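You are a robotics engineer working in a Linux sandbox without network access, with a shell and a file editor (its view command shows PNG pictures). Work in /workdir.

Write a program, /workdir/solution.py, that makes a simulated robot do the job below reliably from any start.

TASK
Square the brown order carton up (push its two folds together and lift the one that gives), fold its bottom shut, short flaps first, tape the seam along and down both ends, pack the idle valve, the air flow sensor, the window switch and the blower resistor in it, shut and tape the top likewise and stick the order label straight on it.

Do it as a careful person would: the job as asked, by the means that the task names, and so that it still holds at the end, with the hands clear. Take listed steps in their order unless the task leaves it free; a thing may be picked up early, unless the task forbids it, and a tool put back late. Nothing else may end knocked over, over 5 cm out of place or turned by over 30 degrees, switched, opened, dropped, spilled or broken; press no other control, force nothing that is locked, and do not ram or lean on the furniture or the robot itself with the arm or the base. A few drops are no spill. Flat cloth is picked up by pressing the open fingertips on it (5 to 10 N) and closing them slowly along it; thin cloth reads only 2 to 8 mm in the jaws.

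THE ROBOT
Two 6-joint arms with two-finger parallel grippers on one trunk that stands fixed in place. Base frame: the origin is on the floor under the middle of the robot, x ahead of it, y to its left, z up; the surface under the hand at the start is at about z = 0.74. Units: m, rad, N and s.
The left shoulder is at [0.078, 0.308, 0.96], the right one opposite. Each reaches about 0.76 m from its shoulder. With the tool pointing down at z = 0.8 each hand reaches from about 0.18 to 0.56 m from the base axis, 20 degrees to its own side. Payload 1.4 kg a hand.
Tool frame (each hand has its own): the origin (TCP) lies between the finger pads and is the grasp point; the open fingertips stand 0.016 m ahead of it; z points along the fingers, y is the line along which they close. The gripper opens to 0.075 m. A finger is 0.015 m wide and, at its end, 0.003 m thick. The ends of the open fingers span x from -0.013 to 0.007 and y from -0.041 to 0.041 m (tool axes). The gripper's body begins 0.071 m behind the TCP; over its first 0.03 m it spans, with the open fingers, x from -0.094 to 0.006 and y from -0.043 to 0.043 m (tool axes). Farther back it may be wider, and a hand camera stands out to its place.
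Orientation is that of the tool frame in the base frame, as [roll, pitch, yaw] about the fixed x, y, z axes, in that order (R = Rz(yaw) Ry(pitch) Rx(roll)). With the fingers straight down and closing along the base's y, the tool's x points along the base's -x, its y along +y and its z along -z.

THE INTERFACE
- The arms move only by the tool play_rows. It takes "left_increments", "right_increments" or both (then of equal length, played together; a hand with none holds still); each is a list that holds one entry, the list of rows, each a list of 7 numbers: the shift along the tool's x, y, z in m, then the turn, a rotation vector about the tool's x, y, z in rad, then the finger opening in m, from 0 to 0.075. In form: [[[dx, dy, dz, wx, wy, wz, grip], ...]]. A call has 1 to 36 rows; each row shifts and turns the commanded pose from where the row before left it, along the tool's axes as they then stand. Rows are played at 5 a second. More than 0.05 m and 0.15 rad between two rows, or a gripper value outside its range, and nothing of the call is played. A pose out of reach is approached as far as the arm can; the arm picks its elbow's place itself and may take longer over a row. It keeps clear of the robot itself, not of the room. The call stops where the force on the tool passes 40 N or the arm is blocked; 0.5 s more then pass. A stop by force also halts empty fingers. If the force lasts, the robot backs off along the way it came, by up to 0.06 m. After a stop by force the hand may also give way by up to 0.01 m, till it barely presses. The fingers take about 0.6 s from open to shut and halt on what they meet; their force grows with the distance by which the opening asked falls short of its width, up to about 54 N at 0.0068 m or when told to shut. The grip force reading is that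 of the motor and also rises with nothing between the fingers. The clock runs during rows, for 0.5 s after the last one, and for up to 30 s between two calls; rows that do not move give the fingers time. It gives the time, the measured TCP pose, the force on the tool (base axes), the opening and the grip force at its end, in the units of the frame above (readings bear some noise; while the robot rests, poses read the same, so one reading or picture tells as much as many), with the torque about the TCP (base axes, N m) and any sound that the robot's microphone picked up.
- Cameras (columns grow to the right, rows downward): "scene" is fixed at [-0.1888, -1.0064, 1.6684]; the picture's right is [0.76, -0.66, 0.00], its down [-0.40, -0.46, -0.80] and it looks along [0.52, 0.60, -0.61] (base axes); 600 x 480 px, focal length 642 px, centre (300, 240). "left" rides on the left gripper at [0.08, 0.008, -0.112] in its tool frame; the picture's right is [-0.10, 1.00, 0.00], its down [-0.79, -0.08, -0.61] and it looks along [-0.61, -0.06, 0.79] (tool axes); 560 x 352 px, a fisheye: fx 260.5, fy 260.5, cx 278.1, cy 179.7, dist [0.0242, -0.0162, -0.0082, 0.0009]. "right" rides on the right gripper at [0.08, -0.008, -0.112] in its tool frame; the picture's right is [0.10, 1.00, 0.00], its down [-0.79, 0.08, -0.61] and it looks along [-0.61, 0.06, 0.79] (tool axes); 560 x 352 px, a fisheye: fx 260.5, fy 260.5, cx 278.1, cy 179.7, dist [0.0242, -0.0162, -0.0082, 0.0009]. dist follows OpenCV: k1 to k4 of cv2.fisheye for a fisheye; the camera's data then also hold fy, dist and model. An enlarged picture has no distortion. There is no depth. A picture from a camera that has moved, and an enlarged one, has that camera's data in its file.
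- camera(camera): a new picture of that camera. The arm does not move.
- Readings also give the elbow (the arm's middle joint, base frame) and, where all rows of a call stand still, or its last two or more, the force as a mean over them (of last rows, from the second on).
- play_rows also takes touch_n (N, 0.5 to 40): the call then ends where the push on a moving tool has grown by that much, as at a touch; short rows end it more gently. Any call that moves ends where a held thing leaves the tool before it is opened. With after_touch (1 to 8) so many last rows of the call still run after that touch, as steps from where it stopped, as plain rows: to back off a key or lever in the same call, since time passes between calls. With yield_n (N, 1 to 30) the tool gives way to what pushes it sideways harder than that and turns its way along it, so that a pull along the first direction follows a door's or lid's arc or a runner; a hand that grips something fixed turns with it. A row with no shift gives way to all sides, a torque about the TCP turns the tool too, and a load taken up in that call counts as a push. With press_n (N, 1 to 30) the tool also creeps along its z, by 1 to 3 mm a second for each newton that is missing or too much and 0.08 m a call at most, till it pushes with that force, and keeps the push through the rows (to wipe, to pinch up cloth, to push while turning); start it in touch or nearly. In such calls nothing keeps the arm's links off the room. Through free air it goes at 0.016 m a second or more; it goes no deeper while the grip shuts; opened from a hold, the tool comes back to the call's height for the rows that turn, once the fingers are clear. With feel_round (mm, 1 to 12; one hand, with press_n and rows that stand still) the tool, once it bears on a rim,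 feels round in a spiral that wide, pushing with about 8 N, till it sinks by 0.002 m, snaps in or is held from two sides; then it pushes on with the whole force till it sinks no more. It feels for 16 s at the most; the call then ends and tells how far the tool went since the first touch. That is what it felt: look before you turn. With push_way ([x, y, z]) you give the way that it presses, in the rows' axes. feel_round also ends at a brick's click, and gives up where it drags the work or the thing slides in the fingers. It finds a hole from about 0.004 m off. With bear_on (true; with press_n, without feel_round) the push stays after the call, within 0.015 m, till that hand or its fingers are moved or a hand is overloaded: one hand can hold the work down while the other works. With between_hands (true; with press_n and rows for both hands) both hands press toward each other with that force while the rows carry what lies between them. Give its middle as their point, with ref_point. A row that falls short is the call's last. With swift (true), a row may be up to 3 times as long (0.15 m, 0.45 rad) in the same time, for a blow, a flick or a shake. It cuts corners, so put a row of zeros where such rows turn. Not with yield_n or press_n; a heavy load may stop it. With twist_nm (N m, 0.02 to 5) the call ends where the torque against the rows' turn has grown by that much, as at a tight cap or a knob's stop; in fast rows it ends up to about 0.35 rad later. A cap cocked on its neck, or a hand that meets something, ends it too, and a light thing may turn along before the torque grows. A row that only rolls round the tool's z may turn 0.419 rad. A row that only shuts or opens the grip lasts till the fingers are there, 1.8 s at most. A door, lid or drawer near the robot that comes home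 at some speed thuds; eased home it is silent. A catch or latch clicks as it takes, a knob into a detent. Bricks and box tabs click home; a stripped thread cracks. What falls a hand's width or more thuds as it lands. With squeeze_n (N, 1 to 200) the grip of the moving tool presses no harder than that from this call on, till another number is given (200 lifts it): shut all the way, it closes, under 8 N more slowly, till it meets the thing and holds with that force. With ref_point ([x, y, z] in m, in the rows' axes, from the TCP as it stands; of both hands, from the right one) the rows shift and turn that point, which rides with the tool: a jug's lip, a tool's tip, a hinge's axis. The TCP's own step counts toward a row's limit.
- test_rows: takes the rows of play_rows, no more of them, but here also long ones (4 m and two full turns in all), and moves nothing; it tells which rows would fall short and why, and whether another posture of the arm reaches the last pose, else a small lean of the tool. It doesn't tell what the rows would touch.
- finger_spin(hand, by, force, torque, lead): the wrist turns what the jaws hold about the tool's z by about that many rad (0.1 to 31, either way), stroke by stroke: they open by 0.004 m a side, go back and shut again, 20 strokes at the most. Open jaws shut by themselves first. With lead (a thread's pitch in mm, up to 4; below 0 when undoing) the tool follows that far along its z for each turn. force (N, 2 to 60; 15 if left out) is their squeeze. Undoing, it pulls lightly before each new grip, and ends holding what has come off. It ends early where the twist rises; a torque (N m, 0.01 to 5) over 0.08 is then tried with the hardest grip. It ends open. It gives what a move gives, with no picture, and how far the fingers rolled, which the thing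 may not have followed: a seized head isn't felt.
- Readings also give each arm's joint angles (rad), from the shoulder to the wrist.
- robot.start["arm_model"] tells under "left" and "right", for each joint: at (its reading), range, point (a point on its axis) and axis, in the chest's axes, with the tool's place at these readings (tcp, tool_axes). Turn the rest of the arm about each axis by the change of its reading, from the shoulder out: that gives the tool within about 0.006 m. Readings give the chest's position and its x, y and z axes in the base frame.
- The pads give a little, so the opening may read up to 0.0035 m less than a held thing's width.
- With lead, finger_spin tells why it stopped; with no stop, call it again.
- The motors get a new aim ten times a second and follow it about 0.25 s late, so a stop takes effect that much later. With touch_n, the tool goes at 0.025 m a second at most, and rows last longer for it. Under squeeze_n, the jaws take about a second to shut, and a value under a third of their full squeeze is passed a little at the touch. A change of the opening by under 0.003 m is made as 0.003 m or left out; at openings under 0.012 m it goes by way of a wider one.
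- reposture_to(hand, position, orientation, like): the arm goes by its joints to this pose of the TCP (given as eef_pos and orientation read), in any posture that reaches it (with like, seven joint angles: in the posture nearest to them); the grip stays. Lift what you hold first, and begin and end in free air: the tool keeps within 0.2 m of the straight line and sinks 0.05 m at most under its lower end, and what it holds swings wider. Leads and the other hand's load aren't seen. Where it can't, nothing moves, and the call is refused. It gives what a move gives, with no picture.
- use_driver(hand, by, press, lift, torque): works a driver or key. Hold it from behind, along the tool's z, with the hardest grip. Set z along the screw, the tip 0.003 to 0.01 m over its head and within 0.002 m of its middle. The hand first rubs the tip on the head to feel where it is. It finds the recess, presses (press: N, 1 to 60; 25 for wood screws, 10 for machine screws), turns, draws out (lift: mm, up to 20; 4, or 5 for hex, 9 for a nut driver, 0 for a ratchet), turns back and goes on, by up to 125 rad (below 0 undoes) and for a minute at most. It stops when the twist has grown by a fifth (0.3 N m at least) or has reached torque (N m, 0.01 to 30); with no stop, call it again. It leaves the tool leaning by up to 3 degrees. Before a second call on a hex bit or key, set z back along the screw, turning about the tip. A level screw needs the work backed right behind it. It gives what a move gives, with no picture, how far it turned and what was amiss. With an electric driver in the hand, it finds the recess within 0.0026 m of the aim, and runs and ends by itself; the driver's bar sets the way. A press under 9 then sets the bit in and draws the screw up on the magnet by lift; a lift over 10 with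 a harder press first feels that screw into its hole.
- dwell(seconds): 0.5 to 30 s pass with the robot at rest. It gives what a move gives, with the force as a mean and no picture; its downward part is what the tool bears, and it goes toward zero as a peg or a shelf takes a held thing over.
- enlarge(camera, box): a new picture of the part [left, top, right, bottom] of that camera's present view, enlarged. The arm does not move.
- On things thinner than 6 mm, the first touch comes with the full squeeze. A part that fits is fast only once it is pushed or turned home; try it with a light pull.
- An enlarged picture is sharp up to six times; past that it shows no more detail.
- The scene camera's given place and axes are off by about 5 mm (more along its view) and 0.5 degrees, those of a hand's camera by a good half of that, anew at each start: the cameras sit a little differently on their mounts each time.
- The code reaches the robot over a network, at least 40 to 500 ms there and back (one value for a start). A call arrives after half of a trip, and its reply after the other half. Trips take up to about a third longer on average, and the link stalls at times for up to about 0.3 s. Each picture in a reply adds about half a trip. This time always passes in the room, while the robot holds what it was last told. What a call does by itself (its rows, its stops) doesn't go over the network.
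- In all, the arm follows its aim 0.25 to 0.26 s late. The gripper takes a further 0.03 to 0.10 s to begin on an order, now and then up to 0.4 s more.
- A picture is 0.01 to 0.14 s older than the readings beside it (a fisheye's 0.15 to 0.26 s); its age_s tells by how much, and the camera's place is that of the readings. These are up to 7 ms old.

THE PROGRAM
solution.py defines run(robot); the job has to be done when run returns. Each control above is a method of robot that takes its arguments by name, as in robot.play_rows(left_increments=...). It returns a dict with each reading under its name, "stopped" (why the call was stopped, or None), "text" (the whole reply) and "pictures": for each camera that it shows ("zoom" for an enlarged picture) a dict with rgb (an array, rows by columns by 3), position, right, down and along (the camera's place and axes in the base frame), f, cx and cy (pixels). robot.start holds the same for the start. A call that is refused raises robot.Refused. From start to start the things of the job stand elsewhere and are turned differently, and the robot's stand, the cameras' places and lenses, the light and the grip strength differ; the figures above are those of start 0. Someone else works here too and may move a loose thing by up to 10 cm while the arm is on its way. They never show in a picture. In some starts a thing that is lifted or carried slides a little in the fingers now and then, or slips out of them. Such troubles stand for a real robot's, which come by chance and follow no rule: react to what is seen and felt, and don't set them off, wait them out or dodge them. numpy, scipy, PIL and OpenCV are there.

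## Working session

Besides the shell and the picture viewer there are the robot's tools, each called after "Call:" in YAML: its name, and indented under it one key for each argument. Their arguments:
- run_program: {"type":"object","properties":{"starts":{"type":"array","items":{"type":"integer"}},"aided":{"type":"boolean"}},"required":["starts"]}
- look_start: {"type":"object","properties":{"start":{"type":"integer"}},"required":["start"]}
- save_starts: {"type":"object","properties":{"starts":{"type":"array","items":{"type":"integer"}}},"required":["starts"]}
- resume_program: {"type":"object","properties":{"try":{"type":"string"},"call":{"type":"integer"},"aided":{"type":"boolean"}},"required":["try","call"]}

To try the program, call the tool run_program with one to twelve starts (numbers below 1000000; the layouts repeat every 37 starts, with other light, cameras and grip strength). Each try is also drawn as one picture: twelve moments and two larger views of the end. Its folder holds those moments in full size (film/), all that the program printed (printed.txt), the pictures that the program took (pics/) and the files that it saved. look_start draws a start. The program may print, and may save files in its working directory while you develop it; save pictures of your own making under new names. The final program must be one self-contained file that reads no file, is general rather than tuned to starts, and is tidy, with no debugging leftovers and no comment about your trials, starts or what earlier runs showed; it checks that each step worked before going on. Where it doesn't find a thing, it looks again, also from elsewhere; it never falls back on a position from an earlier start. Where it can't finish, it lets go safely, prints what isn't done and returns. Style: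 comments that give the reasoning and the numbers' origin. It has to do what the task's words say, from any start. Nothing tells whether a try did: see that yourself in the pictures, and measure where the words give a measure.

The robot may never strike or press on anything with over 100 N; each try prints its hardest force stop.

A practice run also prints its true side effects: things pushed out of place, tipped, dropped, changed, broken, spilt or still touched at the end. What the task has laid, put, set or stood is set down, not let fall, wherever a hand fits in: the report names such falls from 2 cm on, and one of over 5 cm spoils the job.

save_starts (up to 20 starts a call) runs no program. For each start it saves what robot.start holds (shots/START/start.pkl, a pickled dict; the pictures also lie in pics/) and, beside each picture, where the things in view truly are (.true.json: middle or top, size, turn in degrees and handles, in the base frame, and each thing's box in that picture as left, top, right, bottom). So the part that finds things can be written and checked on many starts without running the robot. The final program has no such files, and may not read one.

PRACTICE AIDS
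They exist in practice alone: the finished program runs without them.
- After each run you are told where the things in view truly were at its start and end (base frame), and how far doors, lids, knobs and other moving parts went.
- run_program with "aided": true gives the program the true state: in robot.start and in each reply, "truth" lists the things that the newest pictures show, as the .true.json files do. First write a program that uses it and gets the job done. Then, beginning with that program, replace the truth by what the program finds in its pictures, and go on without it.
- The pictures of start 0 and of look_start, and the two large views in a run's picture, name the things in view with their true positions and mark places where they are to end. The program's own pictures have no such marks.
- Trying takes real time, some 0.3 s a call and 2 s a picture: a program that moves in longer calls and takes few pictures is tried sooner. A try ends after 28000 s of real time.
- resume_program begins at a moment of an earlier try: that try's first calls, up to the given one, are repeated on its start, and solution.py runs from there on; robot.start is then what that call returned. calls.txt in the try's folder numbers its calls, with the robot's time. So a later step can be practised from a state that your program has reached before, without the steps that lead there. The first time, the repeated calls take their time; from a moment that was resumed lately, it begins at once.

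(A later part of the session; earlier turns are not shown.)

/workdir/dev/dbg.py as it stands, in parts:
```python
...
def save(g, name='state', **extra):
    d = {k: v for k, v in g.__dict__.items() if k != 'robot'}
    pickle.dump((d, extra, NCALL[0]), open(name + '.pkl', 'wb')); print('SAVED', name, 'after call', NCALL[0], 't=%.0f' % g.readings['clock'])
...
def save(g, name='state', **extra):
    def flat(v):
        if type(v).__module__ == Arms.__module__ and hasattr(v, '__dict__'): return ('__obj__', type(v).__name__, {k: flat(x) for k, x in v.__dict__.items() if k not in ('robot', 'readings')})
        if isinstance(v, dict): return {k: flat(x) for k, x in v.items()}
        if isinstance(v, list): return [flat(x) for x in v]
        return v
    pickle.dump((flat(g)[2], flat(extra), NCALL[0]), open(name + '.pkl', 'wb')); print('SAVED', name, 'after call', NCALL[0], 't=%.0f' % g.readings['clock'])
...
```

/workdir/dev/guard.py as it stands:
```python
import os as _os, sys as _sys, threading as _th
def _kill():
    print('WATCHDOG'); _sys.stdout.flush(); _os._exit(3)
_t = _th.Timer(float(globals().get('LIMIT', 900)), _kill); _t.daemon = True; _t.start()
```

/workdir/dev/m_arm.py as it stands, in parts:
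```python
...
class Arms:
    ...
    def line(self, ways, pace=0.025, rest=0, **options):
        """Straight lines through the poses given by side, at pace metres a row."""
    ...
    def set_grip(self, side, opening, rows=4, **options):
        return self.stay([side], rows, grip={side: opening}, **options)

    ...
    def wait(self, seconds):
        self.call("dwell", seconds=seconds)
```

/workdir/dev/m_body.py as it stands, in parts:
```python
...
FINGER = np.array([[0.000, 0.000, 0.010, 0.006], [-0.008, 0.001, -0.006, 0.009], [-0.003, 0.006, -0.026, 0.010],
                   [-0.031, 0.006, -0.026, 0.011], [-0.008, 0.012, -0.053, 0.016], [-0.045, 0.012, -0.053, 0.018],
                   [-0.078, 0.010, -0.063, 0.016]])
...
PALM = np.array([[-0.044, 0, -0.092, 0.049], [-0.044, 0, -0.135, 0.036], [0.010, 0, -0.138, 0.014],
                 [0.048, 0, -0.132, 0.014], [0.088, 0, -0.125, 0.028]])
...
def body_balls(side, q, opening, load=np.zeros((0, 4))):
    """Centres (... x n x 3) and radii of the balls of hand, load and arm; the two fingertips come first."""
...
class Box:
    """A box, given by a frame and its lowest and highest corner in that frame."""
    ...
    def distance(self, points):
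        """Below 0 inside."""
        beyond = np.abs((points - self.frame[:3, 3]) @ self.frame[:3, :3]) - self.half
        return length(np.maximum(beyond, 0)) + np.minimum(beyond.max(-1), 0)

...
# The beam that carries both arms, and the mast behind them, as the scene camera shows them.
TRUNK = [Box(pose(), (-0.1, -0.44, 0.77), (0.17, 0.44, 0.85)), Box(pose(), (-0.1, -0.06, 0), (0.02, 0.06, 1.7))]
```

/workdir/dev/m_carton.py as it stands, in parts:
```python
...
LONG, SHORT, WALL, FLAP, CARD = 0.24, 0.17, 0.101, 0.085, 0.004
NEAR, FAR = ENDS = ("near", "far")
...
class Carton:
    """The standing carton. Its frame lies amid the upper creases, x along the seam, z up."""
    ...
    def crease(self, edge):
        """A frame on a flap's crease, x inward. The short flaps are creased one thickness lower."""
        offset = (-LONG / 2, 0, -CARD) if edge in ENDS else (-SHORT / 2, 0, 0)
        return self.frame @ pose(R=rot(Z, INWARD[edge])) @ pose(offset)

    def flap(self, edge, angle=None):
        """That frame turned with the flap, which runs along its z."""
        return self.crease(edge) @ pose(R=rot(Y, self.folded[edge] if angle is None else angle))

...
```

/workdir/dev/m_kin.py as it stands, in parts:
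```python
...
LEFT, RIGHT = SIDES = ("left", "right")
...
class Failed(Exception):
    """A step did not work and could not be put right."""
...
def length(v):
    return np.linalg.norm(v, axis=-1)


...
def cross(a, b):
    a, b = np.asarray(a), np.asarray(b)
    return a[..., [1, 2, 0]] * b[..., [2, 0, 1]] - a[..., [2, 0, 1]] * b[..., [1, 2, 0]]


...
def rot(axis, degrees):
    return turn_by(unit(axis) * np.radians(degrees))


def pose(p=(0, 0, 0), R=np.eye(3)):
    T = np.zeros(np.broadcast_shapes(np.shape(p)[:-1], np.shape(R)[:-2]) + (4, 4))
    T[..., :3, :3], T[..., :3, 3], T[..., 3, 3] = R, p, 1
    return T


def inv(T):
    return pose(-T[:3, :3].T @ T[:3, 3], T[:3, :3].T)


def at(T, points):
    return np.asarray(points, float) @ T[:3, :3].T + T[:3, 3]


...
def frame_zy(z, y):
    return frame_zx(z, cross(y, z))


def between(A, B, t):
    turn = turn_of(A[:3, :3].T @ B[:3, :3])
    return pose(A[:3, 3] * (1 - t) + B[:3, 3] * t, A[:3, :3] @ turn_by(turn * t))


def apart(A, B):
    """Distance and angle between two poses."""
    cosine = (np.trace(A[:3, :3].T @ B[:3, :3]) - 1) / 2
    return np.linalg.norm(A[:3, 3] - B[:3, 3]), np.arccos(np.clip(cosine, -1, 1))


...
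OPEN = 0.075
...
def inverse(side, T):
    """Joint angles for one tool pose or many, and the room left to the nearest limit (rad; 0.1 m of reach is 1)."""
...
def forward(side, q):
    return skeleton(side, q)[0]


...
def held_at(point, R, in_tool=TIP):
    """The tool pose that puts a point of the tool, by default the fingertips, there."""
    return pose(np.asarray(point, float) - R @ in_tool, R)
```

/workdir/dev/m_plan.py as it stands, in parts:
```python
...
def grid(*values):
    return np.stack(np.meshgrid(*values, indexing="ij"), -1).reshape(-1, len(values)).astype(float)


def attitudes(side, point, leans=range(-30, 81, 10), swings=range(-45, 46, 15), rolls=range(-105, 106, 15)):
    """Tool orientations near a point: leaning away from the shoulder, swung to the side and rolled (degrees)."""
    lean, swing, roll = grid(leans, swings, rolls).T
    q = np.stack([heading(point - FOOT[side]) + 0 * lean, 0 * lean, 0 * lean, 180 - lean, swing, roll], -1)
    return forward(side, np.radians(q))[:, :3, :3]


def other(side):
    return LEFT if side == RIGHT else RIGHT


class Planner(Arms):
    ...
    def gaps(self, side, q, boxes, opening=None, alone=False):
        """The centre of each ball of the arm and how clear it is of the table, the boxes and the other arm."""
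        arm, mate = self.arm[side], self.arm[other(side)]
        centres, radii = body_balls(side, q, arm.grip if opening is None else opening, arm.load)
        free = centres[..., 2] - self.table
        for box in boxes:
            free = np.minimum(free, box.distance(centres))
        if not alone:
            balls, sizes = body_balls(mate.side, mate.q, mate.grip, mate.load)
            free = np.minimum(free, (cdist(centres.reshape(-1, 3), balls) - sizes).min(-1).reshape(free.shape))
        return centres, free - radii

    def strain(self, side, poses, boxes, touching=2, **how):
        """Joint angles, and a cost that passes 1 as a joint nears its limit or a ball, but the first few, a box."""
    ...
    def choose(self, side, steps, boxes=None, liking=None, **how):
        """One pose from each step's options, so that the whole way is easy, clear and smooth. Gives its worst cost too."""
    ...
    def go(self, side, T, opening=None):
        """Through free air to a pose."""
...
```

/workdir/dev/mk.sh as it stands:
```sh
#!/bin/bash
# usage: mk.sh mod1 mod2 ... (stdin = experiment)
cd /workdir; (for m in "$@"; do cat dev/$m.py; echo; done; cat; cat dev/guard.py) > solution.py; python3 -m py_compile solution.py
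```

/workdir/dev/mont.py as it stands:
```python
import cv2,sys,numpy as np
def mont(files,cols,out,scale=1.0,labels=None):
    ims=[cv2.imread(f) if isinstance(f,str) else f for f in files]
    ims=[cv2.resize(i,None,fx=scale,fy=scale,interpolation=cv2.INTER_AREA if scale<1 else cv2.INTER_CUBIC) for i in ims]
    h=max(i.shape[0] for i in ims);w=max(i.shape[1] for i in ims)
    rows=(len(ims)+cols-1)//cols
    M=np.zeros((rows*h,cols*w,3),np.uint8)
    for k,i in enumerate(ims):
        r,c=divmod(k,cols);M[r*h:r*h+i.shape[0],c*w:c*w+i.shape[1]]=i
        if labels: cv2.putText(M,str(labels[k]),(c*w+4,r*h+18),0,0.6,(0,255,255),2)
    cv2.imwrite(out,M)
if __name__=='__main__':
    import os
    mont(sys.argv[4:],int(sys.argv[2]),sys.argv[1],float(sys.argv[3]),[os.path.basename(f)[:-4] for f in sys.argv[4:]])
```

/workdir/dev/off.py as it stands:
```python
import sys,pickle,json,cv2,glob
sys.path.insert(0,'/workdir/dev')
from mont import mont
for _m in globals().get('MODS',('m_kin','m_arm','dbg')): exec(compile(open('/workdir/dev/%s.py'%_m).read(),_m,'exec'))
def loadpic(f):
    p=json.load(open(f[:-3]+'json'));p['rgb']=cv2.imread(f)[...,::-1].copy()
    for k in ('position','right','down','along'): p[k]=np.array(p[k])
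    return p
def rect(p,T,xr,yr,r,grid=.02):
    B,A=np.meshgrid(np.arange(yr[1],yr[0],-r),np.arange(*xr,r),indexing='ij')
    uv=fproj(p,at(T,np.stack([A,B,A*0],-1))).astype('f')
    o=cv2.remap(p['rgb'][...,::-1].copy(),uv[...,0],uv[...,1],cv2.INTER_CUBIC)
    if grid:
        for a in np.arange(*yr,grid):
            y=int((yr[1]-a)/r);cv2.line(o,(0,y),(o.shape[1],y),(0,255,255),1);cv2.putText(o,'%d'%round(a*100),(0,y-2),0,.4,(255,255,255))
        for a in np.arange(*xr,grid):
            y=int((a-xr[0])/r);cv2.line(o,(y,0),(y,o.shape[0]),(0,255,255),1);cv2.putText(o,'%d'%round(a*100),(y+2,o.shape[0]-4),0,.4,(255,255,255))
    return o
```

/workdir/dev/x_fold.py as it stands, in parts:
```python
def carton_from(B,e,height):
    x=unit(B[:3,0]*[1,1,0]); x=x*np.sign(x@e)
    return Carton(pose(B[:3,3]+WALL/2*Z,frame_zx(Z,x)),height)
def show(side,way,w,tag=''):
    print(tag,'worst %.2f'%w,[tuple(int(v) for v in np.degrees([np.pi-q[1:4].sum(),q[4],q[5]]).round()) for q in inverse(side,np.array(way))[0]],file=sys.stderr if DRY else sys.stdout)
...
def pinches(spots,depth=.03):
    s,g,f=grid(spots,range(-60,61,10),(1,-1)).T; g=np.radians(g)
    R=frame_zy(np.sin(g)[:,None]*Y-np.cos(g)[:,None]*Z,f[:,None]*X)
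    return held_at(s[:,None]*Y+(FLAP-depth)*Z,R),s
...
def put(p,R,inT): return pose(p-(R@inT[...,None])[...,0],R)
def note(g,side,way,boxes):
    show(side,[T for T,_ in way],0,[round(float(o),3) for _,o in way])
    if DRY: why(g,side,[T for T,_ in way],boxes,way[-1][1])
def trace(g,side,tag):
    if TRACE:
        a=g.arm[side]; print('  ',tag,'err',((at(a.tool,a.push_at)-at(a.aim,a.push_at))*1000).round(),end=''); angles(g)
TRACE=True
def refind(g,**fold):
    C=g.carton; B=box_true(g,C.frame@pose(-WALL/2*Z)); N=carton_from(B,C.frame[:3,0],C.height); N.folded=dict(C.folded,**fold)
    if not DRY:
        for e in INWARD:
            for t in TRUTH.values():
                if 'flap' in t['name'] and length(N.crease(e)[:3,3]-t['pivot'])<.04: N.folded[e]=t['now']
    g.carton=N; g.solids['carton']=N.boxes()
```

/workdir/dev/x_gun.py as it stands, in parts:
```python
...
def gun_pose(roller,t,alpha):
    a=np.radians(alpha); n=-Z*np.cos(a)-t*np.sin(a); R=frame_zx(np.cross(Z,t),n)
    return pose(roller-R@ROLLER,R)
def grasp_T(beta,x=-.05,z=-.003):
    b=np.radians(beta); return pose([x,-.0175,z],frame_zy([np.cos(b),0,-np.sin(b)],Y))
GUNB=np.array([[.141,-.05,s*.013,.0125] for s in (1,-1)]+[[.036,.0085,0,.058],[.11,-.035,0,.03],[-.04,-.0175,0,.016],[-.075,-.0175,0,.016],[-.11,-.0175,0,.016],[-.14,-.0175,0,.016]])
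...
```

```bash
cd /workdir && python3 - <<'E'
s=open('dev/m_body.py').read()
s=s.replace("(-0.1, -0.06, 0), (0.02, 0.06, 1.7)","(-0.1, -0.07, 0), (0.04, 0.07, 1.7)")
open('dev/m_body.py','w').write(s)
s=open('dev/m_plan.py').read()
s=s.replace('''        if not alone:
''','''        # The hand and its load may also meet their own upper arm, whose balls come last.
        riding = len(FINGER) * 2 + len(PALM) + len(arm.load)
        own = length(centres[..., :riding, None, :] - centres[..., None, -4:, :]) - radii[-4:]
        free[..., :riding] = np.minimum(free[..., :riding], own.min(-1))
        if not alone:
''')
open('dev/m_plan.py','w').write(s)
E
cat > tmp/s.py <<'E'
MODS=('m_kin','m_arm','m_body','m_plan','m_carton','dbg','x_gun','lay');exec(open('dev/off.py').read())
def opts(x,z,als,tol):
    out=[]
    wall=z<0.005
    for a in als:
        for s in (-tol,0,tol):
            for t in (-tol/3,0,tol/3):
                ps,ph=(t,s) if wall else (s,t)
                G=gun_pose(np.zeros(3),-X,a); out.append(pose([x,0,z],rot(Z,ps)@rot(X,ph))@G)
    return np.array(out)
def stations(tol): return [opts(*s,tol) for s in ((.15,-.048,(-30,-20,-10,0,8)),(.135,0.0,(-20,-10,0,10,20,30)),(.11,.0145,(-15,0,15,30,45)),(-.11,.0145,(15,30,45,60)),(-.15,-.048,(48,58,70,85)))]
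XS=np.arange(.30,.56,.03); YS=np.arange(.04,-.4,-.04)
def score(H,yaw,zt,ST):
    c=grid(XS,YS); F=pose(np.c_[c,np.full(len(c),zt)],rot(Z,yaw)); best=np.full(len(c),9.)
    load=np.c_[at(inv(H),GUNB[2:,:3]),GUNB[2:,3]]
    for O in ST:
        T=F[:,None]@(O@H)[None]; q,room=inverse(RIGHT,T); cb,r=body_balls(RIGHT,q,.022,load)
        d=np.minimum(np.min([(b.distance(cb)-r)[...,:-4].min(-1) for b in TRUNK],0),(cb[...,2]-r-.74).min(-1))
        d=np.minimum(d,(length(cb[...,:25,None,:]-cb[...,None,-4:,:])-r[:25,None]-.048).min((-1,-2)))
        best=np.minimum(best,np.minimum(room,d*8).max(1))
    return best.reshape(len(XS),len(YS))
if __name__=='__main__':
  for tol in (0,12):
    ST=stations(tol) if tol else [s[4::9] for s in stations(0)]
    for fl in (0,1):
        res=[]
        for b in (30,45,60,75,90):
            H=grasp_T(b)@pose(R=rot(Z,180*fl))
            for yaw in (range(-30,50,10) if not fl else range(-60,30,15)):
                s=[score(H,yaw,zt,ST) for zt in (.927,.846)]; res.append(((s[0]>.15).sum(),(s[1]>.15).sum(),b,yaw,round(s[0].max(),2),round(s[1].max(),2)))
        print(tol,fl,[tuple(map(float,r)) for r in sorted(res,key=lambda r:-min(r[0],r[1])-r[4])[:6]])
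E
time python3 tmp/s.py
```

```text
0 0 [(0.0, 0.0, 75.0, -30.0, 0.09, -0.06), (0.0, 0.0, 75.0, -20.0, 0.06, -0.08), (0.0, 0.0, 75.0, 20.0, 0.06, -0.15), (0.0, 0.0, 45.0, -10.0, 0.03, -0.05), (0.0, 0.0, 60.0, -20.0, 0.03, -0.07), (0.0, 0.0, 60.0, 10.0, 0.03, -0.1)]
0 1 [(45.0, 43.0, 75.0, -60.0, 0.77, 0.48), (41.0, 43.0, 60.0, -60.0, 0.65, 0.48), (48.0, 28.0, 90.0, -60.0, 0.65, 0.45), (37.0, 25.0, 75.0, -45.0, 0.62, 0.48), (24.0, 36.0, 45.0, -60.0, 0.47, 0.48), (21.0, 29.0, 60.0, -45.0, 0.42, 0.48)]
12 0 [(2.0, 0.0, 75.0, -10.0, 0.25, 0.08), (1.0, 0.0, 75.0, 20.0, 0.23, 0.01), (2.0, 0.0, 60.0, 0.0, 0.22, 0.07), (2.0, 0.0, 60.0, -10.0, 0.21, 0.07), (2.0, 0.0, 60.0, 10.0, 0.21, 0.07), (2.0, 0.0, 60.0, 20.0, 0.21, 0.01)]
12 1 [(64.0, 61.0, 90.0, -60.0, 0.9, 0.47), (57.0, 59.0, 75.0, -60.0, 0.85, 0.48), (55.0, 56.0, 60.0, -60.0, 0.85, 0.48), (47.0, 53.0, 45.0, -60.0, 0.75, 0.48), (50.0, 47.0, 75.0, -45.0, 0.7, 0.48), (45.0, 46.0, 60.0, -45.0, 0.69, 0.48)]
real	0m36.218s
user	0m34.479s
sys	0m1.747s
```

```bash
cd /workdir && cat > tmp/s2.py <<'E'
exec(open('tmp/s.py').read().split("if __name__")[0])
ST=[opts(*s,0)[4::9] for s in ((.15,-.048,(-10,0,8)),(.135,0.0,(0,10,20)),(.05,.0145,(0,15,30)),(-.03,.0145,(0,15,30)),(-.11,.0145,(15,30,45)),(-.15,-.048,(50,58)))]
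XS=np.arange(.32,.57,.04); YS=np.arange(.1,-.36,-.05)
def both(F,H):
    load=np.c_[at(inv(H),GUNB[:,:3]),GUNB[:,3]]; C=Carton(F,F[2,3]-.74); body=[Box(F,(-.12,-.085,-.2),(.12,.085,0))]
    sc=9; balls=[]
    for O in ST:
        q,room=inverse(RIGHT,F@O@H); cb,r=body_balls(RIGHT,q,.022,load)
        d=np.minimum(np.min([(b.distance(cb)-r)[...,:-4].min(-1) for b in TRUNK],0),(cb[...,2]-r-.74).min(-1)+.02)
        d=np.minimum(d,(body[0].distance(cb)-r)[:,:19].min(-1)+.01)
        d=np.minimum(d,(length(cb[...,:27,None,:]-cb[...,None,-4:,:])-r[:27,None]-.048).min((-1,-2)))
        s=np.minimum(room,d*8); k=s.argmax(); sc=min(sc,s[k]); balls.append((cb[k],r))
    if sc<.1: return sc,0,0
    def left(T,op,bs):
        q,room=inverse(LEFT,T); k=room>.1
        if not k.any(): return 0
        cb,r=body_balls(LEFT,q[k],op); c2=np.vstack([b[0] for b in bs]); r2=np.hstack([b[1] for b in bs])
        d=((cdist(cb.reshape(-1,3),c2)-r2).min(-1).reshape(cb.shape[:2])-r).min(-1)
        d=np.minimum(d,np.min([(b.distance(cb)-r)[...,:-4].min(-1) for b in TRUNK],0)); d=np.minimum(d,(body[0].distance(cb)-r)[:,4:].min(-1)+.02)
        return np.minimum(room[k],8*d).max()
    s,p,l=grid((-.09,-.06,-.03),range(-50,51,10),range(-40,70,10)).T; p=np.radians(p); l=np.radians(l)
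    h=np.stack([np.cos(p),np.sin(p),0*p],-1); R=frame_zy(h*np.sin(l)[:,None]-Z*np.cos(l)[:,None],cross(Z,h))
    T=F@held_at(s[:,None]*X+.005*Z,R); T=np.concatenate([T,T@pose(R=rot(Z,180))])
    h1=left(T,.075,balls[:3])
    T=np.concatenate([held_at(at(F,(x,.065,.002)),attitudes(LEFT,at(F,(x,.065,0)),range(10,61,10),range(-45,46,15),range(-90,91,45))) for x in (-.08,-.03,.02)])
    return sc,h1,left(T,0,balls[2:])
if __name__=='__main__':
  for b in (60,80):
    H=grasp_T(b)@pose(R=rot(Z,180))
    for yaw in (-15,-30,-45,-60):
        print('beta',b,'yaw',yaw,' y=',YS.round(2))
        for x in XS:
            print('%.2f'%x,' | '.join(' '.join(''.join(str(int(np.clip(v*10,0,9))) for v in both(pose([x,y,zt],rot(Z,yaw)),H)) for y in YS) for zt in (.927,.846)))
E
time python3 tmp/s2.py
```

```text
beta 60 yaw -15  y= [ 0.1   0.05  0.   -0.05 -0.1  -0.15 -0.2  -0.25 -0.3  -0.35]
0.32 000 000 000 000 000 000 000 000 000 000 | 000 000 000 000 000 000 000 000 000 000
0.36 000 000 000 000 000 000 000 000 000 000 | 000 000 000 000 000 000 000 000 000 000
0.40 000 000 000 000 000 000 000 000 000 000 | 000 000 000 000 000 000 000 000 000 000
0.44 000 000 000 000 000 000 000 000 000 000 | 000 000 000 000 000 000 000 000 000 000
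0.48 000 000 000 000 000 000 000 000 000 000 | 000 000 000 000 000 000 000 000 000 000
0.52 000 000 000 000 000 000 000 000 000 000 | 000 000 000 000 000 000 000 000 000 000
0.56 000 000 000 000 000 000 000 000 000 000 | 000 000 000 000 000 000 000 000 000 000
beta 60 yaw -30  y= [ 0.1   0.05  0.   -0.05 -0.1  -0.15 -0.2  -0.25 -0.3  -0.35]
0.32 000 000 000 000 000 000 000 000 000 000 | 000 000 000 000 000 000 000 000 000 000
0.36 000 000 000 000 000 000 000 000 000 000 | 000 000 000 000 000 000 000 000 000 000
0.40 000 000 000 000 000 000 000 000 000 000 | 000 000 000 000 000 000 000 000 000 000
0.44 000 000 000 000 000 000 000 133 000 000 | 000 000 000 000 000 000 000 000 000 000
0.48 000 000 000 000 000 133 000 000 000 000 | 000 000 000 000 000 133 233 000 000 000
0.52 000 000 000 000 000 000 000 000 000 000 | 000 000 133 233 233 233 132 000 000 000
0.56 000 000 000 000 000 000 000 000 000 000 | 000 000 000 000 000 000 000 000 000 000
beta 60 yaw -45  y= [ 0.1   0.05  0.   -0.05 -0.1  -0.15 -0.2  -0.25 -0.3  -0.35]
0.32 000 000 000 000 000 000 000 000 000 000 | 000 000 000 000 000 000 000 000 000 000
0.36 000 000 000 000 000 000 000 000 000 000 | 000 000 000 000 000 000 000 000 000 000
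0.40 000 000 000 000 000 000 000 000 000 000 | 000 000 000 000 000 000 000 000 000 000
0.44 000 000 000 000 000 000 000 132 132 132 | 000 000 000 000 000 000 000 132 132 000
0.48 000 000 130 131 132 232 232 332 132 000 | 000 000 000 132 133 232 232 332 232 000
0.52 000 000 230 331 332 332 232 000 000 000 | 000 000 130 332 332 432 532 432 232 000
0.56 000 000 000 000 000 000 000 000 000 000 | 000 230 230 331 432 332 232 131 000 000
beta 60 yaw -60  y= [ 0.1   0.05  0.   -0.05 -0.1  -0.15 -0.2  -0.25 -0.3  -0.35]
0.32 000 000 000 000 000 000 000 000 000 000 | 000 000 000 000 000 000 000 000 000 000
0.36 000 000 000 000 000 000 000 000 000 000 | 000 000 000 000 000 000 000 000 000 000
0.40 000 000 000 000 000 000 000 132 132 231 | 000 000 000 000 000 000 000 132 132 231
0.44 000 000 000 000 130 230 231 332 331 531 | 000 000 000 000 140 241 242 332 332 331
0.48 000 000 000 130 230 330 431 532 630 430 | 000 000 000 140 240 340 431 532 530 430
0.52 000 000 000 130 330 530 630 530 330 100 | 000 000 000 240 340 430 530 531 530 420
0.56 000 000 000 000 430 430 330 230 000 000 | 000 000 000 330 430 530 530 530 430 200
beta 80 yaw -15  y= [ 0.1   0.05  0.   -0.05 -0.1  -0.15 -0.2  -0.25 -0.3  -0.35]
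0.32 000 000 000 000 000 000 000 000 000 000 | 000 000 000 000 000 000 000 000 000 000
0.36 000 000 000 000 000 000 000 000 000 000 | 000 000 000 000 000 000 000 000 000 000
0.40 000 000 000 000 000 000 000 000 000 000 | 000 000 000 000 000 000 000 000 000 000
0.44 000 000 000 000 133 133 000 000 000 000 | 000 000 000 000 000 000 000 000 000 000
0.48 000 133 233 233 133 133 000 000 000 000 | 133 133 233 133 000 000 000 000 000 000
0.52 000 000 000 000 000 000 000 000 000 000 | 000 000 133 133 000 000 000 000 000 000
0.56 000 000 000 000 000 000 000 000 000 000 | 000 000 000 000 000 000 000 000 000 000
beta 80 yaw -30  y= [ 0.1   0.05  0.   -0.05 -0.1  -0.15 -0.2  -0.25 -0.3  -0.35]
0.32 000 000 000 000 000 000 000 000 000 000 | 000 000 000 000 000 000 000 000 000 000
0.36 000 000 000 000 000 000 000 000 000 000 | 000 000 000 000 000 000 000 000 000 000
0.40 000 000 000 000 000 000 000 133 000 000 | 000 000 000 000 000 000 000 000 000 000
0.44 000 000 000 000 000 000 133 133 000 000 | 000 000 000 000 000 000 000 000 000 000
0.48 000 132 133 133 233 233 133 132 000 000 | 000 000 133 133 233 000 000 000 000 000
0.52 232 232 333 333 433 332 232 132 000 000 | 132 233 333 333 333 133 000 000 000 000
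0.56 000 000 000 132 132 000 000 000 000 000 | 132 233 333 332 333 232 000 000 000 000
beta 80 yaw -45  y= [ 0.1   0.05  0.   -0.05 -0.1  -0.15 -0.2  -0.25 -0.3  -0.35]
0.32 000 000 000 000 000 000 000 000 000 000 | 000 000 000 000 000 000 000 000 000 000
0.36 000 000 000 000 000 000 000 000 000 000 | 000 000 000 000 000 000 000 000 000 000
0.40 000 000 000 000 000 000 000 000 132 132 | 000 000 000 000 000 000 000 000 000 000
0.44 000 000 000 000 000 000 133 232 132 132 | 000 000 000 000 000 000 133 000 000 000
0.48 000 141 142 242 232 232 432 232 132 120 | 000 000 142 143 233 232 232 000 000 000
0.52 000 131 342 342 432 532 432 332 231 100 | 000 141 242 342 432 432 332 132 000 000
0.56 230 231 432 532 632 632 532 331 120 000 | 230 242 342 442 532 432 332 231 130 000
beta 80 yaw -60  y= [ 0.1   0.05  0.   -0.05 -0.1  -0.15 -0.2  -0.25 -0.3  -0.35]
0.32 000 000 000 000 000 000 000 000 000 000 | 000 000 000 000 000 000 000 000 000 000
0.36 000 000 000 000 000 000 000 000 000 132 | 000 000 000 000 000 000 000 000 000 000
0.40 000 000 000 000 000 000 000 132 132 231 | 000 000 000 000 000 000 000 142 132 000
0.44 000 000 000 140 142 242 232 332 331 231 | 000 000 000 000 142 242 242 332 232 000
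0.48 000 140 140 240 342 432 432 532 430 330 | 000 140 130 141 242 442 442 432 230 130
0.52 000 140 240 340 441 531 630 630 530 300 | 000 240 240 240 341 542 531 431 330 220
0.56 000 000 330 430 530 730 730 730 620 400 | 000 140 340 440 441 531 530 430 430 300
real	0m6.550s
user	0m6.537s
sys	0m0.180s
```

```bash
cd /workdir && cat > dev/m_fold.py <<'E'

# ------------------------------------------------------------------ folding the flaps
# A crease resists with 0.25 to 0.5 N m, far more than the light carton's friction on
# the table can answer. So no flap is pushed from the side: it is pressed from above.

BITE = 0.025                                  # how far the fingers reach over a flap's edge
# The four long edges of the shut fingers: where each begins at the tip, and the way it runs.
RIDGE_START = np.array([[x, y, 0.016] for x in (0.007, -0.008) for y in (0.003, -0.003)])
RIDGE_WAY = np.array([[x, y, -1] for x in (0, -1) for y in (0.36, -0.36)])


def astride(holds, carton, edge, angle, lean, reach, finger=0.0):
    """Tool poses with the jaws across a flap. holds: place along the crease, tilt along it and which way round.
    The point that lies finger metres outward of the jaws' middle comes onto the flap, reach from the crease."""
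    spot, tilt, turned = holds.T
    tilt = np.radians(tilt)[:, None]
    R = carton.flap(edge, lean)[:3, :3] @ frame_zy(np.sin(tilt) * Y - np.cos(tilt) * Z, turned[:, None] * X)
    point = at(carton.flap(edge, angle), spot[:, None] * Y + reach * Z)
    return held_at(point + finger * carton.flap(edge, lean)[:3, 0], R)


class Folding(Planner):

    def plan_stroke(self, side, edge, angles, across):
        """The fingers' underside stays within 25 degrees of level, so that friction holds both on the flap's edge
        and on the table. The hand comes from outside the carton, or from across it."""
        carton = self.carton
        inward, along, _, middle = carton.crease(edge)[:3].T
        backward = inward if across else -inward                  # from the fingertips to the wrist
        R = attitudes(side, middle, range(15, 86, 5), range(-70, 71, 10), range(-100, 101, 10))
        R = R[-R[:, :, 2] @ backward > 0.8 * np.abs(R[:, :, 2] @ along)]
        ridges = RIDGE_WAY @ np.swapaxes(R, 1, 2)
        slopes = np.degrees(np.arctan2(ridges[..., 2], ridges @ backward))
        slope, lowest = slopes.min(1), (np.arange(len(R)), slopes.argmin(1))
        tips, ridges = (RIDGE_START @ np.swapaxes(R, 1, 2))[lowest], ridges[lowest]
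        bearing = tips + BITE * ridges / length(cross(ridges, along))[:, None]
        steps, liking = [], []
        for angle in angles:
            point, under = at(carton.flap(edge, angle), FLAP * Z), bearing
            if not across:
                fit = (slope > max(angle - 88, -10)) & (slope < np.interp(angle, (0, 30, 90, 125), (6, 20, 25, 45)))
            elif angle < 70:
                fit = (slope > 5) & (slope < 25)
            else:
                point, under = at(carton.flap(edge, angle), (FLAP - BITE) * Z), tips
                fit = slope > 20
            if not fit.any():
                return None, np.inf
            spots = np.repeat(np.linspace(-1, 1, 3) * (0.02 if edge in ENDS else 0.035), fit.sum())
            steps.append(pose(point + spots[:, None] * along - np.tile(under[fit], (3, 1)), np.tile(R[fit], (3, 1, 1))))
            liking.append(10 * np.abs(spots))
        boxes = self.boxes("carton") + carton.boxes(**{edge: 180})
        way, worst = self.choose(side, steps, [boxes] * len(steps), liking, opening=0, alone=True)
        return way, worst + 0.3 * across

    def stroke_flap(self, edge):
        """Lay the shut fingers flat on a flap's edge and stroke it over."""
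        angles = (0, 15, 30, 50, 70, 88) + (106, 120) * (edge in ENDS)
        plans = [(*self.plan_stroke(side, edge, angles, across), side) for side in SIDES for across in (False, True)]
        way, _, side = min(plans, key=lambda plan: plan[1])
        note(self, side, way, [plan[1] for plan in plans])
        self.make_room(side)
        self.go(side, pose(0.03 * Z) @ way[0], 0)
        # The weight that tips a short flap over, measured; a long crease takes more by its length.
        strength, inward = 1 if edge in ENDS else LONG / SHORT, self.carton.crease(edge)[:3, 0]
        for angle, T in zip(angles, way):
            push = np.interp(angle, (0, 15, 50), (0.5, 1.2, 0)) * inward - np.interp(angle, (0, 15, 30, 70, 110), (3.5, 6.5, 7.5, 5, 3)) * Z
            self.line({side: T}, pace=0.008, push={side: strength * push})
            trace(self, side, angle)
        self.line({side: way[-2:2:-1] + [pose(0.035 * Z) @ way[3]]}, pace=0.015, push={side: 0 * Z})

    def plan_squeeze(self, side, edge, stations):
        carton = self.carton
        holds = grid(np.linspace(-0.05, 0.05, 11), range(-40, 41, 5), (1, -1))
        boxes, leans = self.boxes("carton") + carton.boxes(**{edge: 180}), np.arange(-40, 41, 5)
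        poses = np.array([[astride(holds, carton, edge, angle, lean, reach, -opening / 2) for lean in leans]
                          for angle, reach, opening in stations])
        costs = np.array([self.strain(side, T, boxes, opening=station[2], alone=True)[1] + leans[:, None] ** 2 / 900
                          for T, station in zip(poses, stations)])
        total = costs.min(1).sum(0) + 10 * np.abs(holds[:, 0]) + (holds[:, 1] / 30) ** 2
        best = total.argmin()
        return [T[cost[:, best].argmin(), best] for T, cost in zip(poses, costs)], total.min()

    def squeeze_crease(self, edge, until, seconds):
        """A short flap springs back by 50 to 75 degrees and would jam the long ones.
        Press it down with one finger and shut the jaws on it and its wall, so that it stays level."""
        gap = 0.009 + 0.035 * np.tan(np.radians(180 - until))
        first = min(self.carton.folded[edge], 80)
        stations = [(32, 0.088, OPEN), (first, 0.05, OPEN), (90, 0.05, OPEN), (120, 0.056, OPEN), (until + 6, 0.033, gap)]
        plans = [(*self.plan_squeeze(side, edge, stations), side) for side in SIDES]
        way, _, side = min(plans, key=lambda plan: plan[1])
        note(self, side, way, [plan[1] for plan in plans])
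        self.make_room(side)
        self.go(side, way[0], OPEN)
        self.line({side: way[1:4]}, pace=0.008, push={side: -3.5 * Z})
        self.line({side: way[4]}, pace=0.002, grip={side: (OPEN, gap)}, squeeze_n=12)
        self.wait(seconds)
        trace(self, side, until)
        self.line({side: way[3]}, pace=0.004, grip={side: (gap, OPEN)})
        self.line({side: way[2::-1]}, pace=0.012, push={side: 0 * Z})
E
cat >> dev/m_plan.py <<'E'

    def park(self, side):
        """Drawn in and turned outward, high above the table."""
        T = forward(side, np.radians([15 if side == LEFT else -35, -15, 85, 75, 0, 0]))
        if apart(T, self.arm[side].aim)[0] > 0.01:
            self.go(side, T)

    def make_room(self, side):
        self.park(other(side))
E
python3 - <<'E'
s=open('/workdir/dev/x_fold.py').read()
a=s.index('def note(');b=s.index('def trace(')
s=s[:a]+"def note(g,side,way,costs): show(side,way,0,side+str(np.round(costs,2)))\n"+s[b:]
open('/workdir/dev/x_fold.py','w').write(s)
E
cat > tmp/run.py <<'E'
def run(robot):
    global TRACE
    g=Folding(robot); e=load(g,'023_start12'); R=g.arm['right']; L=g.arm['left']; g.table=.741; g.solids={'trunk':TRUNK}
    B=e['B']; C=carton_from(B,Y,.186); g.solids['carton']=C.boxes()
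    W=Carton(pose([.48,-.2,C.frame[2,3]],rot(Z,-50)),.186); C=carton_from(B,-Y,.186)
    g.park(LEFT)
    P,s=pinches([0]); up=pose(.045*Z)
    cost=sum(g.strain(RIGHT,T@P,[],alone=True)[1] for T in (up@C.flap(RIGHT),up@W.flap(RIGHT))); G=P[cost.argmin()]; show(RIGHT,[C.flap(RIGHT)@G,W.flap(RIGHT)@G],cost.min())
    g.go(RIGHT,up@C.flap(RIGHT)@G,.05); g.line({RIGHT:C.flap(RIGHT)@G}); g.set_grip(RIGHT,0,6,squeeze_n=25); R.weight=1.1
    g.line({RIGHT:[pose(.025*Z)@between(C.frame,W.frame,t)@inv(C.frame)@C.flap(RIGHT)@G for t in (0,.25,.5,.75,1)]+[W.flap(RIGHT)@G]},pace=.015); R.weight=0
    g.set_grip(RIGHT,.04); g.line({RIGHT:up@R.aim}); g.carton=W; refind(g); save(g,'placed')
    g.stroke_flap(NEAR); refind(g,near=62)
    g.squeeze_crease(NEAR,160,3); refind(g,near=90)
    g.stroke_flap(FAR); refind(g,far=60)
    g.squeeze_crease(FAR,160,3); refind(g,far=90); save(g,'short')
    g.stroke_flap(RIGHT); refind(g,right=46)
    g.stroke_flap(LEFT); refind(g,left=46); g.park(LEFT); g.park(RIGHT); save(g,'long')
E
dev/mk.sh m_kin m_arm m_body m_plan m_carton m_fold dbg x_gun x_fold < tmp/run.py; time python3 dev/dry.py 2>&1 | tail -18
```

```text
 worst 113.54 [(-7, -7, -46), (4, -9, -112)]
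Traceback (most recent call last):
  File "/workdir/dev/dry.py", line 25, in <module>
    with contextlib.redirect_stdout(io.StringIO()): ns['run'](Fake())
                                                    ~~~~~~~~~^^^^^^^^
  File "/workdir/solution.py", line 794, in run
    g.go(RIGHT,up@C.flap(RIGHT)@G,.05); g.line({RIGHT:C.flap(RIGHT)@G}); g.set_grip(RIGHT,0,6,squeeze_n=25); R.weight=1.1
    ~~~~^^^^^^^^^^^^^^^^^^^^^^^^^^^^^^
  File "/workdir/solution.py", line 492, in go
    raise Failed("the %s arm cannot reach" % side)
sol.Failed: the right arm cannot reach


real	0m0.489s
user	0m0.560s
sys	0m0.052s
```

```bash
cd /workdir && sed -i 's/C.flap(RIGHT)/C.flap(LEFT)/g; s/W.flap(RIGHT)/W.flap(LEFT)/g' tmp/run.py; dev/mk.sh m_kin m_arm m_body m_plan m_carton m_fold dbg x_gun x_fold < tmp/run.py; time python3 dev/dry.py 2>&1 | tail -18
```

```text
 worst 200.21 [(-37, -37, -39), (4, -50, -95)]
Traceback (most recent call last):
  File "/workdir/dev/dry.py", line 25, in <module>
    with contextlib.redirect_stdout(io.StringIO()): ns['run'](Fake())
                                                    ~~~~~~~~~^^^^^^^^
  File "/workdir/solution.py", line 794, in run
    g.go(RIGHT,up@C.flap(LEFT)@G,.05); g.line({RIGHT:C.flap(LEFT)@G}); g.set_grip(RIGHT,0,6,squeeze_n=25); R.weight=1.1
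    ~~~~^^^^^^^^^^^^^^^^^^^^^^^^^^^^^
  File "/workdir/solution.py", line 492, in go
    raise Failed("the %s arm cannot reach" % side)
sol.Failed: the right arm cannot reach


real	0m0.347s
user	0m0.462s
sys	0m0.052s
```

```bash
cd /workdir && cat > dev/m_carry.py <<'E'

# ------------------------------------------------------------------ moving the carton

CARTON_WEIGHT = 1.1                           # N, read while it hangs in the jaws


class Carrying(Folding):

    def carry_towards(self, goal):
        """Pinch a standing long flap in the middle, where the lift does not shear the carton, and carry
        it as far towards the goal as one grip allows. Gives the share of the way that is done."""
        carton, shares, up = self.carton, np.linspace(0, 1, 9), pose(0.045 * Z)
        moves = [between(carton.frame, goal, share) @ inv(carton.frame) for share in shares]
        holds, plans = grid([0], range(-60, 61, 10), (1, -1)), []
        for side in SIDES:
            for edge in SIDES:
                grips = astride(holds, carton, edge, 0, 0, FLAP - 0.03)
                costs = np.array([np.maximum(*(self.strain(side, lift @ move @ grips, self.boxes("carton"), opening=0.05, alone=True)[1]
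                                               for lift in (up, pose()))) for move in moves])
                costs[0] = np.maximum(costs[0], self.strain(side, grips, carton.boxes(**{edge: 180}), opening=0.05, alone=True)[1])
                worst = np.maximum.accumulate(costs)
                for k, grip in enumerate(grips):
                    count = max(1, (worst[:, k] < 1).sum())
                    plans.append((worst[count - 1, k] + abs(holds[k, 1]) / 200 - 2 * count, side, grip, count))
        _, side, grip, count = min(plans, key=lambda plan: plan[0])
        if count < 2:
            raise Failed("no hand can carry the carton")
        arm = self.arm[side]
        note(self, side, [grip, moves[count - 1] @ grip], [count])
        self.make_room(side)
        self.go(side, up @ grip, 0.05)
        self.line({side: grip})
        self.set_grip(side, 0, 6, squeeze_n=25)
        arm.weight = CARTON_WEIGHT
        self.line({side: [pose(0.025 * Z) @ move @ grip for move in moves[:count]] + [moves[count - 1] @ grip]}, pace=0.015)
        arm.weight = 0
        self.set_grip(side, 0.04)
        self.line({side: up @ arm.aim})
        carton.frame = moves[count - 1] @ carton.frame
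        return shares[count - 1]
E
python3 - <<'E'
s=open('/workdir/tmp/run.py').read()
a=s.index('    g.park(LEFT)\n');b=s.index('    g.stroke_flap(NEAR)')
s=s[:a]+'''    g.carton=C
    for _ in range(3):
        done=g.carry_towards(W.frame); refind(g)
        if done==1: break
    save(g,'placed')
'''+s[b:]
open('/workdir/tmp/run.py','w').write(s.replace('Folding','Carrying'))
E
echo 'm_kin m_arm m_body m_plan m_carton m_fold m_carry dbg x_gun x_fold' > dev/mods; dev/mk.sh $(cat dev/mods) < tmp/run.py; time python3 dev/dry.py 2>&1 | tail -18
```

```text
left[9] worst 0.00 [(52, -35, 24), (60, 8, -5)]
right[0.11  inf 0.04 0.5 ] worst 0.00 [(26, -76, 41), (26, -71, 42), (29, -68, 43), (31, -66, 45), (31, -64, 50), (27, -63, 49), (28, -51, 43), (25, -40, 40)]
right[7.64 3.36] worst 0.00 [(11, -3, -11), (10, 2, -12), (10, 2, -13), (10, 2, -13), (9, 7, -13)]
right[   inf 121.86 115.11   0.47] worst 0.00 [(24, -13, -94), (23, -14, -92), (23, -15, -89), (17, -14, -87), (12, -14, -85), (12, -14, -85), (12, -14, -85), (12, -13, -86)]
right[912.52   3.68] worst 0.00 [(21, -3, -38), (15, 6, -40), (12, 10, -40), (11, 10, -40), (15, 6, -40)]
right[0.16 1.15 0.05  inf] worst 0.00 [(34, 29, 87), (36, 27, 90), (37, 26, 92), (38, 24, 94), (33, 23, 96), (29, 22, 96)]
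right[0.99 0.77  inf 0.36] worst 0.00 [(30, 58, 2), (23, 58, -1), (15, 57, -4), (8, 56, -7), (11, 34, -7), (11, 22, -11)]
dry ok

real	0m5.352s
user	0m5.338s
sys	0m0.177s
```

Call:
resume_program:
  try: "023_start12"
  call: 129
  aided: true

```text
start 12: the program ran to its end; ended at 290 s after 108 calls; force stops 0; side effects: none; picture: runs/045_start12/film.png
truly, at the start (base frame, m): idle valve middle [0.483, 0.214, 0.759], turned 80.0 degrees; brown order carton inside top [0.418, 0.004, 0.829], turned -80.0 degrees; air flow sensor middle [0.234, 0.353, 0.754], turned 81.0 degrees; window switch middle [0.346, 0.389, 0.756], turned 45.0 degrees; blower resistor middle [0.275, 0.27, 0.756], turned 174.0 degrees; order label middle [0.566, 0.279, 0.816], turned -80.0 degrees; brown order carton front bottom flap middle [0.37, -0.005, 0.743], turned to 0.0 degrees (shut 90.0, open 0.0); brown order carton left bottom flap middle [0.367, 0.03, 0.749], turned to 0.0 degrees (shut 90.0, open 0.0); brown order carton back bottom flap middle [0.4, -0.172, 0.752], turned to 0.0 degrees (shut 90.0, open 0.0); brown order carton left wall middle [0.456, 0.046, 0.749], turned to 2.0 degrees (shut 90.0, open 0.0); brown order carton right bottom flap middle [0.41, -0.206, 0.746], turned to -0.0 degrees (shut 90.0, open 0.0); brown order carton back wall middle [0.492, -0.155, 0.752], turned to 178.0 degrees (shut 90.0, open 0.0); brown order carton right wall middle [0.498, -0.19, 0.746], turned to 2.0 degrees (shut 90.0, open 0.0); brown order carton left top flap middle [0.544, 0.062, 0.749], turned to 0.0 degrees (shut 90.0, open 0.0); brown order carton front top flap middle [0.554, 0.028, 0.743], turned to 0.0 degrees (shut 90.0, open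 0.0); label feeder middle [0.592, 0.284, 0.778], turned -80.0 degrees
truly, at the end (base frame, m): brown order carton middle [0.402, -0.184, 0.877], turned -64.0 degrees; idle valve middle [0.483, 0.223, 0.759], turned 93.0 degrees; brown order carton inside top [0.48, -0.146, 0.922], turned -64.0 degrees; air flow sensor middle [0.234, 0.353, 0.754], turned 81.0 degrees; window switch middle [0.346, 0.389, 0.756], turned 45.0 degrees; blower resistor middle [0.275, 0.27, 0.756], turned 174.0 degrees; order label middle [0.566, 0.28, 0.816], turned -80.0 degrees; brown order carton front bottom flap middle [0.402, -0.183, 0.971], turned to 0.0 degrees (shut 90.0, open 0.0); brown order carton right bottom flap middle [0.524, -0.236, 0.959], turned to 35.7 degrees (shut 90.0, open 0.0); brown order carton right wall middle [0.534, -0.259, 0.877], turned to 87.7 degrees (shut 90.0, open 0.0)
truly, parts that move: brown order carton front bottom flap turns from 90 (shut) to 0 (open) degrees: 0 at the start, -1.5 to 4.3 on the way, 0 at the end; brown order carton left bottom flap turns from 90 (shut) to 0 (open) degrees: 0 at the start, 0 to 153.8 on the way, 87.6 at the end; brown order carton back bottom flap turns from 90 (shut) to 0 (open) degrees: 0 at the start, 0 to 4.3 on the way, 1.2 at the end; brown order carton left wall turns from 90 (shut) to 0 (open) degrees: 2 at the start, 2 to 94.9 on the way, 87.8 at the end; brown order carton right bottom flap turns from 90 (shut) to 0 (open) degrees: -0 at the start, -0.4 to 68.5 on the way, 35.7 at the end; brown order carton back wall turns from 90 (shut) to 0 (open) degrees: 178 at the start, 85.1 to 178 on the way, 92.2 at the end; brown order carton right wall turns from 90 (shut) to 0 (open) degrees: 2 at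 the start, 2 to 94.9 on the way, 87.7 at the end; brown order carton left top flap turns from 90 (shut) to 0 (open) degrees: 0 at the start, 0 to 1.2 on the way, 1.1 at the end
-1.] n 9 res 3.2
right[471.99   3.43] worst 0.00 [(16, 2, -25), (13, 7, -27), (14, 6, -25), (14, 7, -25), (16, 2, -26)]
   160 err [-9.  5.  1.]   t=242.4 bbf=0 fbf=-1 lbf=87 rbf=53 btf=1 ftf=-0 rtf=-0 bw=92 rw=88 [0.452, -0.149, 0.923] -54.0
   t=247.6 bbf=0 fbf=-1 lbf=87 rbf=36 ftf=-0 rtf=-0 bw=92 lw=88 rw=88
      box [ 0.453  -0.1495  0.8773] x [ 0.57 -0.82  0.  ] yaw -55.1 z [-0. -0. -1.] n 9 res 3.5
SAVED short after call 202 t=248
right[0.05 0.74 0.    inf] worst 0.00 [(70, 9, -50), (70, 8, -49), (65, 7, -48), (65, 6, -48), (60, 5, -47), (55, 6, -47)]
   0 err [-6.  4. -8.]   t=254.9 bbf=0 fbf=3 lbf=88 rbf=36 ftf=-0 ltf=1 bw=92 lw=88 rw=88 [0.451, -0.147, 0.922] -54.0
   15 err [-5.  2. -9.]   t=256.4 bbf=0 fbf=4 lbf=88 rbf=36 ftf=-4 ltf=1 bw=92 lw=88 rw=88 [0.469, -0.137, 0.922] -55.0
   30 err [-4.  2. -2.]   t=257.7 bbf=0 fbf=4 lbf=88 rbf=36 ftf=-6 ltf=1 bw=92 lw=88 rw=88 [0.488, -0.125, 0.921] -55.0
   50 err [ 5.  4. 19.]   t=259.1 bbf=0 fbf=4 lbf=88 rbf=36 ftf=-7 ltf=1 bw=92 lw=88 rw=88 [0.515, -0.11, 0.921] -55.0
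   70 err [15. 10. 46.]   t=260.6 bbf=0 fbf=4 lbf=88 rbf=36 ftf=-7 ltf=1 bw=92 lw=88 rw=88 [0.538, -0.095, 0.92] -55.0
   88 err [29. 16. 71.]   t=262.1 bbf=0 fbf=4 lbf=88 rbf=36 ftf=-8 ltf=1 bw=92 lw=88 rw=88 [0.553, -0.086, 0.919] -54.0
   t=264.4 bbf=0 fbf=0 lbf=88 rbf=36 ftf=0 ltf=1 bw=92 lw=88 rw=88
      box [ 0.5277 -0.1141  0.8772] x [ 0.51 -0.86 -0.  ] yaw -59.4 z [-0.01 -0.   -1.  ] n 9 res 3.3
right[2.75 0.75  inf 0.32] worst 0.00 [(43, -24, -96), (38, -23, -95), (33, -23, -95), (28, -22, -95), (24, -13, -93), (24, -13, -93)]
   0 err [-7.  2. -9.]   t=272.2 bbf=0 fbf=0 lbf=88 rbf=36 btf=5 rtf=-0 bw=92 lw=88 rw=88 [0.528, -0.111, 0.922] -59.0
   15 err [-4.  2. -6.]   t=273.4 bbf=3 fbf=0 lbf=88 rbf=36 btf=1 rtf=-0 bw=90 lw=90 rw=90 [0.519, -0.119, 0.922] -60.0
   30 err [2. 7. 4.]   t=274.7 bbf=4 fbf=0 lbf=88 rbf=36 btf=-0 rtf=-0 bw=88 lw=92 rw=92 [0.512, -0.126, 0.922] -62.0
   50 err [12. 13. 25.]   t=276.2 bbf=4 fbf=0 lbf=88 rbf=36 btf=-1 rtf=-0 bw=88 lw=92 rw=92 [0.501, -0.131, 0.922] -62.0
   70 err [27. -8. 47.]   t=278.3 bbf=4 fbf=0 lbf=88 rbf=36 btf=1 rtf=-0 bw=88 lw=92 rw=92 [0.484, -0.128, 0.922] -59.0
   88 err [33. -4. 66.]   t=279.6 bbf=4 fbf=0 lbf=88 rbf=36 btf=2 rtf=-0 bw=88 lw=92 rw=92 [0.486, -0.126, 0.922] -58.0
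   t=282.1 bbf=1 fbf=0 lbf=88 rbf=36 btf=4 rtf=-0 bw=92 lw=88 rw=88
      box [ 0.4838 -0.1346  0.877 ] x [ 0.5  -0.87  0.  ] yaw -60.0 z [ 0. -0. -1.] n 9 res 3.3
SAVED long after call 237 t=290
```

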